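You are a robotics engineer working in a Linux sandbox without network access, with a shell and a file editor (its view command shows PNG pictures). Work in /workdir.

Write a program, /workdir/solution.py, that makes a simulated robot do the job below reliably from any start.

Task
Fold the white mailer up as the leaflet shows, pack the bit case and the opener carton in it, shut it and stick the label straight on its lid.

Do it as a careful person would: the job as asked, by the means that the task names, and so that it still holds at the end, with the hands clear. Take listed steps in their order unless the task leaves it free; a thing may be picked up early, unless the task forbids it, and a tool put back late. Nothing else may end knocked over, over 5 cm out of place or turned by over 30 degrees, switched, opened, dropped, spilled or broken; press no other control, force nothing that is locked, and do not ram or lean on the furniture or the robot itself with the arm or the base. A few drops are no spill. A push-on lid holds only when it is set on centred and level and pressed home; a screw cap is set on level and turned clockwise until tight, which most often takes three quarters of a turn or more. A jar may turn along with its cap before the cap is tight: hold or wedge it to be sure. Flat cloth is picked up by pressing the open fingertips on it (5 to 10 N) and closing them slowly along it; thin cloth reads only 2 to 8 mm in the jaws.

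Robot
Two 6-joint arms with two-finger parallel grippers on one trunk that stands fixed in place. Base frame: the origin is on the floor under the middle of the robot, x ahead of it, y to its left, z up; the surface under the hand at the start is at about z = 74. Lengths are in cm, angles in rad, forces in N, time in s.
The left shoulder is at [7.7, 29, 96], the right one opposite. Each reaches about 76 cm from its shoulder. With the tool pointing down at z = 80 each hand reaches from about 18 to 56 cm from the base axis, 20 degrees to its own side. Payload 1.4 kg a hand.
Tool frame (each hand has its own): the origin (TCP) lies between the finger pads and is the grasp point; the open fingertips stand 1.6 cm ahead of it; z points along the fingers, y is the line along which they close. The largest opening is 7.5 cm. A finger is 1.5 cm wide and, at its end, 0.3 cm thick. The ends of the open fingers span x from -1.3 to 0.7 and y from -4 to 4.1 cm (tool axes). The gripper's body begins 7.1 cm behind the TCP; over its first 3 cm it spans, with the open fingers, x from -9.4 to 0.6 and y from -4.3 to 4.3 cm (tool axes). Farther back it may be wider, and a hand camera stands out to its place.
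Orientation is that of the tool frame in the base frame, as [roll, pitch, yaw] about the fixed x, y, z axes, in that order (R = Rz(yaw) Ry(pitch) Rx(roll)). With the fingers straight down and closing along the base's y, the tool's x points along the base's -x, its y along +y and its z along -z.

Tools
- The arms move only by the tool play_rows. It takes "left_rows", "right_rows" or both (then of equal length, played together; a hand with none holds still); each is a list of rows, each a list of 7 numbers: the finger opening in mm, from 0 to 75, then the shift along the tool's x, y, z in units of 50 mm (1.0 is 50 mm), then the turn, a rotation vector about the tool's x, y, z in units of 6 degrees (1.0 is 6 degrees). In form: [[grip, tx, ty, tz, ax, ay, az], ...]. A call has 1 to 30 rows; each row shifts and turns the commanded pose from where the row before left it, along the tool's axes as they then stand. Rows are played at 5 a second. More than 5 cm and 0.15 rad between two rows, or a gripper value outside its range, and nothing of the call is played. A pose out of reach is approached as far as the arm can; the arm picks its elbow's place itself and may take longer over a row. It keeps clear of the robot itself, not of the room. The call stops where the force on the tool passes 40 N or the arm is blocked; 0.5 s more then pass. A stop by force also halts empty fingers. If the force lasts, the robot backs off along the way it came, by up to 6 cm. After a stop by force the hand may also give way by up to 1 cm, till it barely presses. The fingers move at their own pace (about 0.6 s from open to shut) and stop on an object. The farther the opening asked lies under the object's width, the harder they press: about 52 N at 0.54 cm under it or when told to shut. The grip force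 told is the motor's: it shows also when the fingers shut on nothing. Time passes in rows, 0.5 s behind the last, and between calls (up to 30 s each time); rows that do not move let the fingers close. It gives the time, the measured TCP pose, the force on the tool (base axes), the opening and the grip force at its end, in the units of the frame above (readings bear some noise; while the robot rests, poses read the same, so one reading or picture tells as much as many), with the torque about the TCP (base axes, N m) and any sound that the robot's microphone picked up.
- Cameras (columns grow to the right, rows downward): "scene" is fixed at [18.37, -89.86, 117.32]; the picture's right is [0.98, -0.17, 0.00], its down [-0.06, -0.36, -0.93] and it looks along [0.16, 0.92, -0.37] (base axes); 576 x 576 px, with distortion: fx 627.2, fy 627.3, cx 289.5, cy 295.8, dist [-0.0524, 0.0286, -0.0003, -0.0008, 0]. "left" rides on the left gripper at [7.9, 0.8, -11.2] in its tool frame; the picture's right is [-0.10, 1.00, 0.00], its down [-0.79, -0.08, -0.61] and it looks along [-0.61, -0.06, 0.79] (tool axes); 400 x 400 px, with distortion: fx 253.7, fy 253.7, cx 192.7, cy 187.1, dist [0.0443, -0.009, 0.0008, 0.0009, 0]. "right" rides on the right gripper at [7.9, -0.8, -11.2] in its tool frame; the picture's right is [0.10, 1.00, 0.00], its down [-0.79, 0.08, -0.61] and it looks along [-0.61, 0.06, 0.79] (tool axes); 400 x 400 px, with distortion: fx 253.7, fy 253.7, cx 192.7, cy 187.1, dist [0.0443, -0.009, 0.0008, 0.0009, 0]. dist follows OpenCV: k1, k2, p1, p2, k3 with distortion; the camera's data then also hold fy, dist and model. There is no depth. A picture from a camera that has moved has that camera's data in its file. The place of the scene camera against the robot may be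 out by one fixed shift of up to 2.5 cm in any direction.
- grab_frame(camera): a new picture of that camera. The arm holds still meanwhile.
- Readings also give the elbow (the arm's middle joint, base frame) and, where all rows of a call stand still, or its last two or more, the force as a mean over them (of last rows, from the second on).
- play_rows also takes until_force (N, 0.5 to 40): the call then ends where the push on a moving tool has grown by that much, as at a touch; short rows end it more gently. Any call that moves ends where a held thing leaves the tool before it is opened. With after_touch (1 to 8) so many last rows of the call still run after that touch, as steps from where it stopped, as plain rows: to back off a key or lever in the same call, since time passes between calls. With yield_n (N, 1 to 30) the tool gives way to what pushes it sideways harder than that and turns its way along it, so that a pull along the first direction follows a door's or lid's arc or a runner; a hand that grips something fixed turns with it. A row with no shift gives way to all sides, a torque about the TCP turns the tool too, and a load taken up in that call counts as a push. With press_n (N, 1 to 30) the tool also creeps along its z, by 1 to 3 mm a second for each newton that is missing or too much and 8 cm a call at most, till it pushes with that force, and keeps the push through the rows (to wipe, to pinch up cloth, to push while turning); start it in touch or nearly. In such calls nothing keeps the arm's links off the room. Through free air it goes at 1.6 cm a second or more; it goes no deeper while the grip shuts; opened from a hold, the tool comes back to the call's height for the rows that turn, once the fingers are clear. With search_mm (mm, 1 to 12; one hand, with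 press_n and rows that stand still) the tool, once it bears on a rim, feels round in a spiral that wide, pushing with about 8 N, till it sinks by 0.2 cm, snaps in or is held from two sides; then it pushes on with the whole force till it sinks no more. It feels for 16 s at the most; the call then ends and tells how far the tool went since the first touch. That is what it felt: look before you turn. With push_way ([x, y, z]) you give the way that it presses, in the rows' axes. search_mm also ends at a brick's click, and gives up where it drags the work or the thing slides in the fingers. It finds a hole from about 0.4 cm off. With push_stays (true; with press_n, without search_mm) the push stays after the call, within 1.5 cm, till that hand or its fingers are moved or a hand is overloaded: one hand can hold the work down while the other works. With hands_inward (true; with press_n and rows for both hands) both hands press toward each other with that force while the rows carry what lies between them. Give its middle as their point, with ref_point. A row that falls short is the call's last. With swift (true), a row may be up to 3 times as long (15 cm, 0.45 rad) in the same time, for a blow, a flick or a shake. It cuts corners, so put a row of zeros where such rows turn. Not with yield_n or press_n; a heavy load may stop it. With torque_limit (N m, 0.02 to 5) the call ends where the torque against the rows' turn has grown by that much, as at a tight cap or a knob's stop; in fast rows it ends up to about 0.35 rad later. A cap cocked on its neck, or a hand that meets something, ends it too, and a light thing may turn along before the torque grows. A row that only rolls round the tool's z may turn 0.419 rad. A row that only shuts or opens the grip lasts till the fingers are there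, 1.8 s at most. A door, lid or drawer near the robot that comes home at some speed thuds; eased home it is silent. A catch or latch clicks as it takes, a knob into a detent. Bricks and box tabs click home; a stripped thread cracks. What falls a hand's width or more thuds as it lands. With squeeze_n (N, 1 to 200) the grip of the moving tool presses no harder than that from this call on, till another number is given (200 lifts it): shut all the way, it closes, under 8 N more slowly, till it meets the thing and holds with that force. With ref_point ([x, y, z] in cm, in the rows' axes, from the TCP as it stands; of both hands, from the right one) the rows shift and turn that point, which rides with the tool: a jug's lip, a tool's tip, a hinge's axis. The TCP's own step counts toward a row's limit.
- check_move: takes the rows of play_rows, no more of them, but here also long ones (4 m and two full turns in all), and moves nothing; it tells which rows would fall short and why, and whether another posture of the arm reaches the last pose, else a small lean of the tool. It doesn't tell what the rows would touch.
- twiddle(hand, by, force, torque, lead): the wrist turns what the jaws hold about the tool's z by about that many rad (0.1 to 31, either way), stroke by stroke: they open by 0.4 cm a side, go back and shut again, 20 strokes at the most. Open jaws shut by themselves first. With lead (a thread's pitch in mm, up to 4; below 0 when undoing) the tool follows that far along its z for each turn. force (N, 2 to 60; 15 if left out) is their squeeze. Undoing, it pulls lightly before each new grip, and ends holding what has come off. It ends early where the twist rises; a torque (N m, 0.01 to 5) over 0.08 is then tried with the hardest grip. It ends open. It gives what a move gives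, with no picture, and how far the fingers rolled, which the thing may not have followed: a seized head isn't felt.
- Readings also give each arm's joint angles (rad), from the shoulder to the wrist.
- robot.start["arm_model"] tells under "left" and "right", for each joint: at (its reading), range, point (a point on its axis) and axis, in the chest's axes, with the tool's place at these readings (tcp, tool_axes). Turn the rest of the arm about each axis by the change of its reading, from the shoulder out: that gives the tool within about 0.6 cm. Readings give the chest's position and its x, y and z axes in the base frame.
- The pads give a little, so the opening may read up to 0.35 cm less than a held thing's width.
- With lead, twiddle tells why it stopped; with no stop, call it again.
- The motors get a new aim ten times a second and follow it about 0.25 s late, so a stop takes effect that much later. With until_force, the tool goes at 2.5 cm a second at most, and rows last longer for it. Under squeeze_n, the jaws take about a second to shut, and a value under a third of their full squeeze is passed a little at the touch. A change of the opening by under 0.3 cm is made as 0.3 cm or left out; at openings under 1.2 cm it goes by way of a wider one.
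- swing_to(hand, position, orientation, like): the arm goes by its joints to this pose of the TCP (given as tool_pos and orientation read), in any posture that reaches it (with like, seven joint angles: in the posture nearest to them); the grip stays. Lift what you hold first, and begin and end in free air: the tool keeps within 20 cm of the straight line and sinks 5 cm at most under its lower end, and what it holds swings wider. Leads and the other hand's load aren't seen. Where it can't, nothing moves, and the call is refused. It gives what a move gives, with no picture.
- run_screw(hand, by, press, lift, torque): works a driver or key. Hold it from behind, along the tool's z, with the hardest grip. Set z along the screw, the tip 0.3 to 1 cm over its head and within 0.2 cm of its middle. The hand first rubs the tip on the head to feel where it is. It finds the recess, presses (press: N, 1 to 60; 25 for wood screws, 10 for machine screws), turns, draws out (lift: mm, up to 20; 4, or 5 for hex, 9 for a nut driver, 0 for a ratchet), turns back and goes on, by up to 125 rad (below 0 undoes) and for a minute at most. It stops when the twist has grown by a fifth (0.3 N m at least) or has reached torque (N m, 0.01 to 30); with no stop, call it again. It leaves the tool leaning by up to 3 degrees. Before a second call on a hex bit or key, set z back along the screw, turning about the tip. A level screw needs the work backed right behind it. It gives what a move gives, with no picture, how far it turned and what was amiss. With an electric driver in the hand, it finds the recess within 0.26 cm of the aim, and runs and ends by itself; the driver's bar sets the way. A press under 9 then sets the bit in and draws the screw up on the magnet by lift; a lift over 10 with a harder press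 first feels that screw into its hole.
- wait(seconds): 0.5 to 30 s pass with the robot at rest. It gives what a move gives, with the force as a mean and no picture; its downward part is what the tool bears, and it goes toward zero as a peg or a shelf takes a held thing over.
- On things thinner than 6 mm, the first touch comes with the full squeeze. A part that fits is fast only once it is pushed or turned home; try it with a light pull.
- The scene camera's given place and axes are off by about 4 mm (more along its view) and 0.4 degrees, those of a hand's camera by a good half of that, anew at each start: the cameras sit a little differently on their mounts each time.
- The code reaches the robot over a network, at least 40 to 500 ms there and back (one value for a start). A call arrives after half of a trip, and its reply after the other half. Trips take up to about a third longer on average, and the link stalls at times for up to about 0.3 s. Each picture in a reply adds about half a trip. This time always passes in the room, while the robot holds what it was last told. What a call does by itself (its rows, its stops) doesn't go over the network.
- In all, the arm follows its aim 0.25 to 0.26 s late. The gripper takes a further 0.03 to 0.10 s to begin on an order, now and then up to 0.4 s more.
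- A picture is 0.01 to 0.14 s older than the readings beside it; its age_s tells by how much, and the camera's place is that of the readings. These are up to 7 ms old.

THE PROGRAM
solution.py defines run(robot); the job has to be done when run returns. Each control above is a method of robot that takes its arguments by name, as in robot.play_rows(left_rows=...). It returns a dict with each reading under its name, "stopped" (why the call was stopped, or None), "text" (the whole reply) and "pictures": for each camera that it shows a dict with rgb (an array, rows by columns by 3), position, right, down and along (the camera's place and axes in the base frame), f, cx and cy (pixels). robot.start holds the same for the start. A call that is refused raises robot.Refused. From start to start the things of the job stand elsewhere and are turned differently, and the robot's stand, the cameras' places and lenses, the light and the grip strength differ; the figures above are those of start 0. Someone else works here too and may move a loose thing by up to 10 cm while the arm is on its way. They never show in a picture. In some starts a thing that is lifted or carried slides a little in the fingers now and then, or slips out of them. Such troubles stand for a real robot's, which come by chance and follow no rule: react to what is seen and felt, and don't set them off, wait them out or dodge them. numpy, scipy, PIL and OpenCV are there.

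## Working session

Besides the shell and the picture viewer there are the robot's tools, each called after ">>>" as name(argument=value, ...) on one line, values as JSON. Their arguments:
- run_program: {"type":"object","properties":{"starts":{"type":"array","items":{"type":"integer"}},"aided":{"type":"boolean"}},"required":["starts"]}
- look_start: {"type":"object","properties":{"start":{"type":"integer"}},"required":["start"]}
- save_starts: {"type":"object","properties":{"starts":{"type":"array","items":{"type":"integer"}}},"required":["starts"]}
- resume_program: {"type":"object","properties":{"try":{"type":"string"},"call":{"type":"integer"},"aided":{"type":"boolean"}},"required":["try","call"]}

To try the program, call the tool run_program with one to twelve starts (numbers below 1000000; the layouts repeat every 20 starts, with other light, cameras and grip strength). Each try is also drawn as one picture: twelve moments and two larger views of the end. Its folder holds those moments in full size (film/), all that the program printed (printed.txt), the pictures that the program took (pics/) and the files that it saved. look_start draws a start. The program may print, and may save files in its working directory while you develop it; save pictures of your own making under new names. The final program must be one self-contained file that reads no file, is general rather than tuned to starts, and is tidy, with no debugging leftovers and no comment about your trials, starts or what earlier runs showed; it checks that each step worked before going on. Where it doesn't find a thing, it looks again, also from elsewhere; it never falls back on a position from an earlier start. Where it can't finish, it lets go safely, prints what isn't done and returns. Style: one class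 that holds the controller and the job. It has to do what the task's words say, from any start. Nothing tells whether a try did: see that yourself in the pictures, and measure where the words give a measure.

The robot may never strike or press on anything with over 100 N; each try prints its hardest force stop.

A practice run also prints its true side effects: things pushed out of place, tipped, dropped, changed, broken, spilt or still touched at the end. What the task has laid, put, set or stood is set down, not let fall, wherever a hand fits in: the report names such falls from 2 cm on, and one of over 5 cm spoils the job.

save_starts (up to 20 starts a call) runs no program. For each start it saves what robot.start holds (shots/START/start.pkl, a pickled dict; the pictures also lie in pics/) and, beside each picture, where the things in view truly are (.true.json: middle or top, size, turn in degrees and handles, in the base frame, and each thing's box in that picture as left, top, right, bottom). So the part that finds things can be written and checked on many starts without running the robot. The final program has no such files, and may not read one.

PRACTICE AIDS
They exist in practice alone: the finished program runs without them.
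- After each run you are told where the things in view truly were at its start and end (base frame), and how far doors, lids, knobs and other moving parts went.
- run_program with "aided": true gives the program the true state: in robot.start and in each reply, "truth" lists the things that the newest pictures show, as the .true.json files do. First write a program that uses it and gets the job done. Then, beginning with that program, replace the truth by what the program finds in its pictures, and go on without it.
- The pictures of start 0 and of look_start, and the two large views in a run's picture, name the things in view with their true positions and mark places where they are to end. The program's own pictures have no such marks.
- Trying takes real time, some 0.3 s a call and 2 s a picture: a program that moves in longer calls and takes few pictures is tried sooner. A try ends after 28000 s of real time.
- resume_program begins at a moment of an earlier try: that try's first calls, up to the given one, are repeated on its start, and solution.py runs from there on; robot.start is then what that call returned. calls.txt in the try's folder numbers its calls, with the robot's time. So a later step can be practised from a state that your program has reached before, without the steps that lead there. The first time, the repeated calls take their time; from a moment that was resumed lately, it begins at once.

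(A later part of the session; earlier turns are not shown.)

```bash
cd /workdir && sed -n 355,377p src/1_geometry.py; sed -n 1,122p src/2_vision.py
```

```text
    angle = lid + tuck
    off = np.interp(angle, [180, 250], [0.6, 0.45])
    point = lid_crease(back) + LID * slope(lid) + radius * slope(angle) - off * slope(angle + 90) - 1.2 * EY
    return point, rot_y(-np.interp(angle, [190, 240], [0, 15])) @ tool(90, 45)


def lid_touch(hand, x, y=0, z=0, force=0):
    """The fingertips on the shut lid, this far from the middle of the label's place."""
    return pushing((LABEL_PLACE + (x, y, z + 0.4), tool(-90 * SIDE[hand], 46)), force)


def label_axes(droop, skew):
    """Fingers along +X, closing up and down, then turned by skew and pointed down by droop."""
    return rot_y(droop) @ rot_z(skew) @ np.array([EY, EZ, EX]).T


def label_way(droop, hold, height):
    """The way, this high over the lid, that puts the label's far end in its place; hold is the grip's frame on it."""
    end = SIZES['label'][0] / 2
    x = end - np.sqrt((end - hold[0]) ** 2 - min(height, (end - hold[0]) * sin(droop)) ** 2)
    return LABEL_PLACE + (x, hold[1], height), label_axes(droop, hold[2])


# ---------------------------------------------------------------- pictures
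# A shot is a picture's dict with the camera's place ('eye', 'axes') and maps of 'hue', 'green' and 'light',
# all three measured from the table's wood.

VIEW_CENTRE = vec(40, 0, 0)


def project(shot, points):
    local = (points - shot['eye']) @ shot['axes']
    depth = np.maximum(local[..., 2], 1e-3)
    x, y = np.clip(local[..., 0] / depth, -2, 2), np.clip(local[..., 1] / depth, -2, 2)
    k1, k2, p1, p2, k3 = shot['dist']
    r2 = x * x + y * y
    radial = 1 + r2 * (k1 + r2 * (k2 + r2 * k3))
    return np.stack([shot['f'] * (x * radial + 2 * p1 * x * y + p2 * (r2 + 2 * x * x)) + shot['cx'],
                     shot['fy'] * (y * radial + 2 * p2 * x * y + p1 * (r2 + 2 * y * y)) + shot['cy']], -1)


def top_view(shot, image, xs, ys, height):
    """The image laid on a level plane; rows follow xs and columns ys. Unseen places are 0."""
    points = np.stack([*np.meshgrid(xs, ys, indexing='ij'), np.full((len(xs), len(ys)), TABLE + height)], -1)
    pixels = project(shot, points).astype(np.float32)
    return cv2.remap(image.astype(np.float32), pixels[..., 0], pixels[..., 1], cv2.INTER_LINEAR)


def sample(image, pixels):
    return map_coordinates(image, [pixels[..., 1], pixels[..., 0]], order=1, cval=np.nan)


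def shades(rgb):
    """Blueness, greenness and brightness, all logarithmic. Card is bluer than the table's wood."""
    smooth = cv2.GaussianBlur(rgb.astype(np.float32), (0, 0), 0.7) + 2
    return np.log(smooth[..., 2] / smooth[..., 0]), np.log(smooth[..., 1] / smooth[..., 0]), np.log(smooth.mean(2))


def wood_hue(shot, hue):
    """The hue of the table top, or None if too little of the table is in view."""
    xs, ys = np.arange(25, 60, 0.5), np.arange(-45, 45, 0.5)
    lit = top_view(shot, shot['light'], xs, ys, 0) > np.log(45)
    hues = top_view(shot, hue, xs, ys, 0)[lit]
    if len(hues) < 1000:
        return None
    return float(np.median(hues[hues < np.percentile(hues, 10) + 0.2]))


def card_votes(shot):
    """+1 where the picture shows card, -1 where it shows wood."""
    wood = (np.abs(shot['hue']) < 0.2) & (shot['light'] > -0.9)
    return ((shot['hue'] > 0.28) & (shot['light'] > -0.15)).astype(np.float32) - wood


def match_blank(shots, guess, span, turn):
    """The frame near the guess in which the flat blank best covers the card seen, and the cm² that agree."""
    cell, half = 0.4, 32
    offsets = np.arange(-half - span, half + span, cell)
    votes = sum(top_view(shot, card_votes(shot), guess[0] + offsets, guess[1] + offsets, CARD) for shot in shots)
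    best = (-np.inf, None)
    for yaw in guess[2] + np.arange(-turn, turn + 1, 2.0):
        blank = np.zeros((round(2 * half / cell),) * 2, np.uint8)
        for *_, outline in PANELS.values():
            corners = (outline @ rot_z(yaw)[:2, :2].T + half) / cell
            cv2.fillPoly(blank, [np.round(corners[:, ::-1] * 8).astype(np.int32)], 1, shift=3)
        template = 2 * blank.astype(np.float32) - cv2.dilate(blank, np.ones((11, 11), np.uint8))
        scores = cv2.matchTemplate(np.clip(votes, -1, 1), template, cv2.TM_CCORR) * cell ** 2
        row, column = np.unravel_index(scores.argmax(), scores.shape)
        if scores[row, column] > best[0]:
            best = scores[row, column], vec(guess[0] + row * cell - span, guess[1] + column * cell - span, yaw)
    return best[1], best[0]


def seen_from(shot, point, axes):
    """The shot as it would be if the plane through the point, with these axes, were the table at VIEW_CENTRE."""
    return dict(shot, eye=(shot['eye'] - point) @ axes + VIEW_CENTRE + TABLE * EZ, axes=axes.T @ shot['axes'])


def disc(size):
    return cv2.getStructuringElement(cv2.MORPH_ELLIPSE, (size, size))


def patches(shot, mask, height, trim, bridge):
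    """Frame, length and width of each patch that the mask makes on a level plane.

    Spurs under `trim` mm are cut off, and pieces less than `bridge` mm apart count as one.
    """
    xs, ys = np.arange(16, 72, 0.1), np.arange(-62, 62, 0.1)
    image = (top_view(shot, mask, xs, ys, height) > 0.5).astype(np.uint8)
    image = cv2.morphologyEx(image, cv2.MORPH_CLOSE, disc(9))
    cv2.fillPoly(image, cv2.findContours(image, cv2.RETR_EXTERNAL, cv2.CHAIN_APPROX_SIMPLE)[0], 1)
    image = cv2.morphologyEx(image, cv2.MORPH_OPEN, disc(trim))
    groups = cv2.connectedComponents(cv2.dilate(image, np.ones((bridge, bridge), np.uint8)))[1] * image
    found = []
    for group in np.flatnonzero(np.bincount(groups.ravel())[1:] > 500) + 1:
        (column, row), (wide, high), angle = cv2.minAreaRect(cv2.findNonZero((groups == group).astype(np.uint8)))
        frame = vec(xs[0] + row / 10, ys[0] + column / 10, wrap(90 * (wide > high) - angle, 180))
        found.append((frame, vec(max(wide, high), min(wide, high)) / 10 + 0.1))
    return found


def spot(shot, name, level=0):
    """The frame in which the shot shows the thing, and by how much its size there is off; None if unseen."""
    size = SIZES[name]
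    height = level + size[2] / 2
    if name == 'label':
        feeder = (shot['hue'] > 0.35) & (np.abs(shot['light'] + 0.75) < 0.6)
        found = [patch for patch in patches(shot, (shot['hue'] > 0.2) & (shot['light'] > 0), height, 31 if level else 9, 1)
                 if not level or top_view(shot, feeder, *(patch[0][:2, None] + np.arange(-7, 8)), height).mean() > 0.15]
    else:
        mask = shot['green'] > 0.4 if name == 'bit case' else shot['green'] < -0.27
        found = patches(shot, mask & (shot['light'] > -1.8), height, 3, 45)
    return min(((frame, max(*(size[:2] - seen), *(seen - size[:2]) / (1 + size[2]))) for frame, seen in found),
               key=lambda choice: choice[1], default=None)


# ---------------------------------------------------------------- fitting the mailer's edges to pictures
# A state gives the box frame ('x', 'y', 'yaw') and the angle of each panel that is folded.

def borders(outline):
    """Start, direction, length and outward normal of each side of a clockwise outline."""
    sides = np.roll(outline, -1, 0) - outline
    lengths = np.linalg.norm(sides, axis=1)
    directions = sides / lengths[:, None]
    return outline, directions, lengths, directions[:, ::-1] * (-1, 1)
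```

```bash
cd /workdir && sed -n 1,360p src/4_steps.py
```

```text
    # ------------------------------------------------------------ making room

    def item_grasp(self, item, target):
        """Tool axes, in the item's frame, and the target frame that leave the left arm most room to move."""
        choices = []
        for end, target_end, pitch in itertools.product((0, 180), (0, 180), (15, 30, 0, -12, 42)):
            axes, there = tool(end, pitch), target + vec(0, 0, target_end)
            room = min(self.slack(LEFT, [(z * EZ, axes) for z in (0.6, 9)], frame) for frame in (item, there))
            choices.append((room - abs(pitch - 15) / 500, axes, there))
        return max(choices, key=lambda choice: choice[0])[1:]

    def item_frame(self, name, near, level=0):
        """The frame, turned like the given one, in which the left camera sees the whole item; None if it does not."""
        seen = spot(self.shoot(LEFT), name, level)
        if seen and seen[1] < 1.2:
            return vec(*seen[0][:2], near[2] + wrap(seen[0][2] - near[2], 180))
        return None

    def pick(self, name, target):
        """Grip the item and lift it a little. Returns the tool axes, and the target frame for that grip."""
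        def check():
            seen = self.item_frame(name, item)
            self.expect(seen is not None and (np.abs(seen - item) < (1.2, 1.2, 10)).all(), f'the {name} has moved')

        item = self.items[name] = self.find(LEFT, name, self.items.get(name))
        axes, there = self.item_grasp(item, target)
        self.fly(LEFT, (7 * EZ, axes), (3.2 * EZ, axes), grip=75, frame=item)
        check()
        self.go(LEFT, (0.7 * EZ, axes), step=0.3, frame=item, until_force=15)
        check()
        self.pinch(LEFT, f'the {name}', *SIZES[name][1] + vec(-0.5, 0.3), squeeze_n=ITEMS[name])
        self.carried = name, axes
        self.carry([(3.7 * EZ, axes)], item)
        return axes, there

    def carry(self, ways, frame, step=2.5):
        """Move the held item; if it slips out, note where that was."""
        name = self.carried[0]
        self.go(LEFT, *ways, step=step, frame=frame, loaded=True)
        if not self.holds(LEFT, *SIZES[name][1] + vec(-0.5, 0.3)):
            self.items[name], self.carried = self.tip(LEFT, ORIGIN)[0] * (1, 1, 0), None
            self.expect(False, f'the {name} slipped from the fingers')

    def set_down(self, frame, level):
        """Lower the item that hangs over the frame, allowing for where it sits in the fingers."""
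        name, axes = self.carried
        point = self.tip(LEFT, frame)[0]
        seen = self.item_frame(name, frame, point[2] - 0.7)
        aim = frame if seen is None else vec(*to_base(frame, point)[:2], frame[2]) + frame - seen
        self.carry([(point[2] * EZ, axes), ((level + 0.55) * EZ, axes)], aim, step=1.2)
        self.set_grip(10 * self.opening(LEFT) + 10, LEFT, squeeze_n=200)
        self.items[name], self.carried = frame, None
        self.go(LEFT, (10 * EZ, axes), free=True, frame=aim)

    def clear_table(self):
        """Set the things to be packed aside if they lie where the mailer will be folded."""
        def corners(name, frame):
            return to_base(frame, SIZES[name] * list(itertools.product((-.5, 0, .5), (-.5, .5), (0,))))[:, :2]

        places = self.items
        places.update({name: self.find(LEFT, name, places.get(name)) for name in ITEMS})
        for (name, other), wish in zip(itertools.permutations(ITEMS), ((36, 34, 0), (49, 34, 0))):
            if corners(name, places[name])[:, 1].min() > 30:
                continue
            taken = np.vstack([corners(other, places[other]), to_base(self.box, RIM_POINTS)[:, :2]])
            sites = [vec(x, *site) for x in range(35, 56, 2) for site in ((35, 0), (39, 0), (37.5, 90))]
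            site = max(sites, key=lambda site: min(np.linalg.norm(
                corners(name, site)[:, None] - taken, axis=2).min(), 3.3) - 0.03 * np.abs(site - wish).sum())
            axes, site = self.pick(name, site)
            self.carry(self.swing(LEFT, (3.7 * EZ, axes), site), site)
            self.set_down(site, 0)

    def slide(self, target):
        """Slide the flat blank towards the target frame, with the fingertips of both hands on its side flaps."""
        def touch(hand, part=0, z=0):
            point, axes = sided(hand, (3.5, 12, CARD + 0.3 + z), -60, 8, 0)
            return to_base(self.box + (target - self.box) * part, point) - TABLE * EZ, axes

        def dragged(hand):
            ways = [touch(hand, part) for part in np.linspace(0, 1.15, 6)]
            lead = (ways[-1][0] - ways[0][0]) / max(gap(ways[0], ways[-1])[0], 1)
            return [shifted(way, *1.5 * lead) for way in ways]

        self.both(lambda hand: self.swing(hand, touch(hand, z=6), ORIGIN) + [touch(hand, z=1.2)],
                  grip=0, step=4, free=True, frame=ORIGIN)
        self.both(lambda hand: [touch(hand)] * 6, frame=ORIGIN, press_n=3)
        self.both(dragged, step=1.2, frame=ORIGIN, press_n=3)
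        self.box = target.copy()
        for hand in HANDS:
            self.rest(hand)
        self.both(lambda hand: [shifted(self.aim(hand), z=z) for z in (2, 7)], free=True)

    def centre(self):
        """Bring the flat blank square in front of the robot, and near, so that its far end is clear of the leaflet."""
        for _ in range(10):
            self.look_flat()
            if (np.abs(self.box - FLAT_PLACE) < (0.9, 2, 4)).all():
                return
            self.slide(FLAT_PLACE)
        self.expect(False, 'the flat mailer does not slide')

    # ------------------------------------------------------------ front and back walls

    def lift_wing(self, radius):
        """Crease the left wing so that it stands clear of the table and a finger fits under it."""
        axes = tool(14, 25, -8)

        def finger(y, z):
            way = by_finger((vec(17.5, y, z), axes), np.sign(axes[1, 1]), 45)
            return way[0] + 0.6 * axes[:, 0] * np.sign(axes[2, 0]), axes

        self.fly(LEFT, finger(14.1, 8), finger(14.1, 1.2), grip=45)
        hold = vec(15.5, 2, 0.6), tool(20, 26, 34)
        self.press(RIGHT, self.swing(RIGHT, shifted(hold, -1.5, -2, 7)) + [hold], 18, grip=0, step=4)
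        self.go(LEFT, finger(14.1, -0.7), step=0.5)
        level = self.tip(LEFT)[0][2] - finger(14.1, 0)[0][2] + 0.12
        self.go(LEFT, finger(14.1, level), finger(8.15 + radius, level), step=0.5)
        self.go(LEFT, *[finger(4.4 + radius + 3.75 * cos(angle), level + 5.03 * sin(angle))
                        for angle in (1.5, 3, 4.5, 6, *np.linspace(8, 50, 7))], finger(14.8, 5), step=1.2)
        self.go(RIGHT, hold, shifted(hold, x=-2, z=5), free=True)
        self.folds['left wing'] = 14
        self.withdraw(*HANDS)
        self.look(WING_DOUBTS)

    def raise_lid(self):
        """Lift the lid by its wing till it stays off the table, then swing it upright on a finger and pinch it."""
        def under(x, y, z):
            return by_finger((vec(x, y, z), tool(22, 0, -68)), 1, 75)

        self.fly(LEFT, under(15.5, 17, 7), under(15.5, 16, 1.5), grip=75)
        hold = vec(-3.5, -7, 0.65), tool(90, 44)
        self.press(RIGHT, self.swing(RIGHT, shifted(hold, z=5.5)) + [hold], 22, grip=50)
        wing = self.folds['left wing']
        self.go(LEFT, under(15.5, 15, 0.3), under(17, wing_reach(wing), 0.3), step=0.7)
        self.go(LEFT, *[lid_lift(angle, wing=wing) for angle in range(6, 49, 6)], step=2)
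        self.wait(2)
        self.go(LEFT, *[lid_lift(angle, wing=wing) for angle in (40, 30, 20, 10, 4)], lid_lift(4), step=2)
        self.go(LEFT, *[lid_lift(angle) for angle in (*range(12, 67, 9), 75, 85, 96)], step=2)
        for grip in (50, 25, 0):
            self.go(LEFT, lid_lift(96, grip), grip=grip)
        self.expect(self.holds(LEFT), 'the left hand missed the lid')
        self.go(LEFT, lid_pinch(98, 98, 7))
        self.go(RIGHT, shifted(hold, z=1), shifted(hold, -2, -6, 7.5), free=True)
        self.folds.update({'back': 85, 'lid': 12, 'left wing': 6})

    def lid_angles(self):
        """The angles of the back wall and the lid from the table."""
        return self.folds['back'], self.folds['back'] + self.folds['lid']

    def take_lid(self, way):
        if gap(self.tip(LEFT), way)[0] > 3:
            self.fly(LEFT, shifted(way, y=11, z=2), grip=75)
        self.go(LEFT, way, step=1.5)
        self.pinch(LEFT, 'the lid')

    def drag_blank(self):
        """Take the blank by its upright lid to where it is folded; the floor trails behind the lid."""
        self.withdraw(RIGHT)
        target, trail = FIRST_PLACE + (-0.3, -0.3, 1), vec(4, 2.5, 3)
        for _ in range(3):
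            self.box = target + trail
            self.go(LEFT, lid_pinch(98, 98, 2), step=1.5)
            self.expect(self.holds(LEFT), 'the lid slipped from the fingers')
            self.box = target.copy()
            self.withdraw(RIGHT)
            self.look({'back': (75, 85, 95), 'lid': (-10, 5, 20)})
            if (np.abs(self.box - target) < (0.8, 1.5, 4)).all():
                break
            trail += target - self.box

    def fold_back_wall(self):
        """Overbend the back wall so that it stays upright, and bend the lid back out of the way."""
        if self.folds['back'] < 35:
            if self.folds['back'] < 6:
                self.centre()
                for radius in (2.6, 2.1, 1.7):
                    if self.folds['left wing'] < 10:
                        self.lift_wing(radius)
                self.expect(self.folds['left wing'] >= 10, 'the wing slips off the finger')
            self.raise_lid()
        else:
            back, lid = self.lid_angles()
            self.take_lid(lid_pinch(back, lid))
            self.go(LEFT, *[lid_pinch(*angles, 7) for angles in np.linspace((back, lid), (98, 98), 6)], step=1.5)
        self.drag_blank()
        self.go(LEFT, *[lid_pinch(angle, angle, 7) for angle in np.linspace(100, 137, 9)], step=1.5)
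        self.folds.update(back=136, lid=2)
        self.look()
        self.expect(self.holds(LEFT) and abs(self.folds['back'] - 136) < 12, 'the back wall does not follow the lid')
        clear = vec(2, -14, 14), tool(65, 30, 4)
        self.fly(RIGHT, clear, back_push(136, off=4), grip=0, step=2.5)
        self.go(RIGHT, back_push(136), back_push(141, 12), step=1)
        self.move({LEFT: [lid_pinch(149, 137), lid_pinch(157, 135)], RIGHT: [back_push(149, 20), back_push(157, 28)]},
                  step=0.5)
        self.wait(2)
        self.go(LEFT, *[lid_pinch(154, lid) for lid in (127, 117, 107)], step=1)
        self.wait(4)
        self.go(LEFT, lid_pinch(154, 127))
        self.move({LEFT: [lid_pinch(147, 121, 3), lid_pinch(139, 115, 7)],
                   RIGHT: [back_push(149, 14), back_push(141, 8)]}, step=0.5)
        self.go(RIGHT, back_push(138, off=4), clear, free=True)
        self.go(LEFT, *[lid_pinch(angle, angle - 24, 4) for angle in np.linspace(134, 96, 8)], step=2)
        self.go(LEFT, lid_pinch(96, 72), grip=50)
        self.folds.update({'back': 95, 'lid': -30, 'left wing': 10, 'left back ear': -42, 'right back ear': -42})
        self.withdraw(RIGHT)
        self.look()
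        self.expect(self.folds['back'] > 84 and self.folds['lid'] < -12, 'the back wall springs back')

    def raise_front_wall(self):
        """Lift the blank by its lid to get a finger under the front wall, and turn that wall upright."""
        back = self.folds['back']
        lid = back + self.folds['lid'] + 5

        def held(lift):
            return shifted(lid_pinch(back, lid), z=lift)

        def wall(angle, force=0, radius=3.3):
            return front_pinch(angle, force, radius, pitch=26, y=-5)

        def scoop(x, z):
            return vec(x, -5, z) + 3.75 * slope(46), wall(44)[1]

        self.take_lid(held(0))
        self.fly(RIGHT, (vec(-9, -9, 12), wall(70)[1]), scoop(-12.4, 3), scoop(-12.4, 0.9), grip=75, step=2.5)
        self.go(LEFT, held(3), held(6.8), step=1.5)
        self.go(RIGHT, scoop(-9.3, 0.9), step=1)
        self.go(LEFT, held(0.8), step=1.2)
        for grip in (50, 25, 0):
            self.go(RIGHT, blend(wall(44)[:2], scoop(-9.3, 0.9), grip / 75), grip=grip)
        self.expect(self.holds(RIGHT), 'the right hand missed the front wall')
        self.go(LEFT, held(0.3), grip=45)
        self.go(RIGHT, wall(50, 6), *[wall(angle, 10) for angle in (60, 75, 90)], step=1.5)
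        self.go(LEFT, shifted(held(0), y=9, z=3), free=True)
        self.folds['front'] = 87
        self.withdraw(LEFT)
        self.box[0] += 1.5
        self.look()

    def fold_front_wall(self):
        """Overbend the front wall while the left hand holds the floor down, and keep hold of that wall."""
        if self.folds['front'] < 38:
            self.raise_front_wall()
        hold = vec(2.6, 5.5, 0.65), tool(-90, 32, 8)
        self.fly(LEFT, shifted(hold, -2.6, 9.5, 9.5), shifted(hold, z=2.5), grip=0, step=2.5)
        self.press(LEFT, [hold], 23)
        if self.holds(RIGHT):
            self.go(RIGHT, front_pinch(88, 0, 3.8, 26, -5))
            self.set_grip(20, RIGHT)
            self.go(RIGHT, front_pinch(72, 0, 4.5, 26, -5), free=True)
        self.go(RIGHT, front_pinch(60, 0, 8, 26, -5), free=True)
        self.go(RIGHT, front_push(30, radius=7.5), front_push(30), grip=0, free=True)
        self.go(RIGHT, *[front_push(angle) for angle in np.linspace(50, 138, 9)],
                front_push(146, 14), front_push(156, 27), step=1.5)
        self.wait(6)
        self.go(RIGHT, *[front_push(angle) for angle in np.linspace(142, 72, 8)])
        self.folds.update({'front': 92, 'left front ear': -38, 'right front ear': -38})
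        self.go(RIGHT, front_pinch(75, radius=8.5), free=True)
        self.take_front_wall()
        self.go(LEFT, shifted(hold, z=1), shifted(hold, -1.6, 0.5, 8.5), shifted(hold, -2, 10, 12), free=True)

    def take_front_wall(self):
        angle = self.folds['front']
        self.fly(RIGHT, front_pinch(angle, radius=8.5), step=2.5)
        self.set_grip(35, RIGHT)
        self.go(RIGHT, front_pinch(angle), step=1.5)
        self.pinch(RIGHT, 'the front wall')
        self.go(RIGHT, front_pinch(92, 10))

    # ------------------------------------------------------------ side walls

    def fold_ears(self, hand):
        """Overbend the two ears on this hand's side, so that they stay turned in."""
        def back(angle, turned=None):
            turned = angle if turned is None else turned
            axes = sided(hand, ORIGIN, np.interp(turned, [-50, 30, 100], [0, 12, 35]),
                         np.interp(turned, [-50, 100], [5, -8]), -58)[1]
            return ear_point(hand, 'back', angle, 83), axes

        def front(angle, turned=None):
            roll = np.interp(angle if turned is None else turned, [110, 150], [0, -15])
            return ear_point(hand, 'front', angle, 90), sided(hand, ORIGIN, -75, 50, roll)[1]

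        side = SIDE[hand]
        self.fly(hand, *[sided(hand, point, 0, 5, -58) for point in ((9, 20, 9), (11, 15, 2.4), (10.8, 11.6, 2.2))],
                 grip=0, step=2.5)
        self.go(hand, *[back(angle) for angle in np.linspace(-30, 158, 11)], step=1.2)
        self.wait(4)
        self.go(hand, *[back(angle, 100) for angle in (130, 105, 80, 60)], shifted(back(60, 100), y=4 * side, z=3),
                step=1.5, free=True)
        self.go(hand, sided(hand, (-3, 20, 11), -30, 30, -25), shifted(front(-58), -2, 4 * side, 3),
                shifted(front(-58), x=-1), free=True)
        self.go(hand, *[front(angle) for angle in np.linspace(-40, 158, 11)], step=1.2)
        self.wait(4)
        self.go(hand, *[front(angle, 0) for angle in (130, 105, 80, 60)], shifted(front(60), y=4 * side, z=4),
                step=1.5, free=True)
        self.folds.update({f'{hand} front ear': 85, f'{hand} back ear': 87})

    def raise_flap(self, hand):
        """The other hand lifts the box for a moment, so that a finger gets under the long side flap."""
        holder, flap = OTHER[hand], [f'{hand} {name}' for name in ('outer', 'top', 'inner')]
        if holder == RIGHT:
            up = front_pinch(80, 6), front_pinch(62), shifted(front_pinch(62), z=3.5)
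            down = front_pinch(64), front_pinch(90, 15)
        else:
            up, down = (side_pinch(LEFT), side_pinch(LEFT, 6.5)), (side_pinch(LEFT), side_pinch(LEFT, force=15))
        self.fly(hand, flap_push(hand, 24, 9, -30), flap_push(hand, 25, 3, -40), flap_push(hand, 24.8, 1, -42),
                 grip=0, step=2.5)
        creased = sum(self.folds[name] for name in flap) > 45
        self.go(holder, *up)
        self.go(hand, flap_push(hand, 15 if creased else 20.6, 0.9, -50), step=1)
        self.go(holder, *down, step=1)
        if not creased:
            self.go(hand, flap_push(hand, 20.2, 2, -50), step=1.2)
            self.folds.update(dict.fromkeys(flap, 6))
            self.look()
            self.expect(sum(self.folds[name] for name in flap) > 7, 'the finger did not get under the side flap')
            self.go(hand, *[flap_push(hand, *place) for place in (
                (19.9, 3.6, -50), (18.2, 2.3, -52), (16.2, 1.1, -54), (15.7, 2.1, -54, 5))], step=0.8)
        self.expect(self.holds(holder, most=1.3), 'the mailer slipped from the fingers')

    def roll_flap(self, hand):
        """One finger stands the flap's outer wall up while the other rolls the rest over the ears and down inside."""
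        self.go(hand, flap_push(hand, 14.6, 2.9, -54, 12), flap_push(hand, 12.9, 4.2, -55, 20), step=0.8)
        for place in ((12.4, 4.6, -55, 24, 20), (11.9, 4.9, -55, 27, 38), (11.4, 5.1, -55, 30, 56)):
            self.go(hand, flap_push(hand, *place), grip=place[-1], step=0.7)
        self.go(hand, *[flap_push(hand, y, z, roll, 33, 60) for y, z, roll in (
            (10.7, 5.1, -45), (10.1, 4.9, -33), (9.8, 4.5, -23))], grip=60, step=0.7)
        for inner, outer in (((4, 5.8), (9.8, 4.3)), ((4.6, 4.2), (9.7, 3.7)), ((5.2, 3.2), (9.8, 3.3)),
                             ((6, 2.4), (9.8, 2.8)), ((6.8, 2.3), (9.8, 2.6))):
            way, grip = astride(hand, inner, outer)
            self.go(hand, way, grip=grip, step=0.5)
        self.go(hand, side_pinch(hand, 2.4, y=8.6, roll=5), grip=0)
        self.go(hand, side_pinch(hand, 2.4), step=0.15)
        self.expect(self.holds(hand, 0.7, 1.3), f'the {hand} side flap did not roll over')

    def seat_tabs(self, hand):
        """Guide the double wall between the fingers and press on its top till both its tabs click into the floor."""
        offset = 0.8 * (self.tip(hand)[0][1] - self.aim(hand)[0][1])
        self.box[:2] = to_base(self.box, offset * EY)[:2]
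        self.set_grip(13, hand)
        self.go(hand, blend(side_pinch(hand, 3.4), palm_press(hand, 2.6), 0.5), palm_press(hand, 2.4), step=0.7)
        for grip in (9.5, 8.5, 10.5):
            if self.clicks >= 2:
                break
            self.go(hand, palm_press(hand, 1.4), step=0.3)
            self.set_grip(grip, hand)
            if 10 * self.opening(hand) > grip + 0.5:
                self.set_grip(10 * self.opening(hand), hand)
            for step in range(2, 16):
                self.go(hand, palm_press(hand, 1.4 - 0.08 * step, 2.2 * step), step=0.15)
                if self.clicks >= 2 or np.linalg.norm(self.reading[f'{hand}_contact_force']) > 33:
                    break
            self.go(hand, palm_press(hand, 1.6))
            self.set_grip(13, hand)
        self.set_grip(35, hand)
        self.go(hand, side_pinch(hand, 10.5), free=True)
        angles = (90, 81, 98, 89, 89) if self.clicks >= 2 else (50, 38, 70, 85, 85)
        self.folds.update(zip((f'{hand} {name}' for name in ('outer', 'top', 'inner', 'front ear', 'back ear')), angles),
                          front=89)
```

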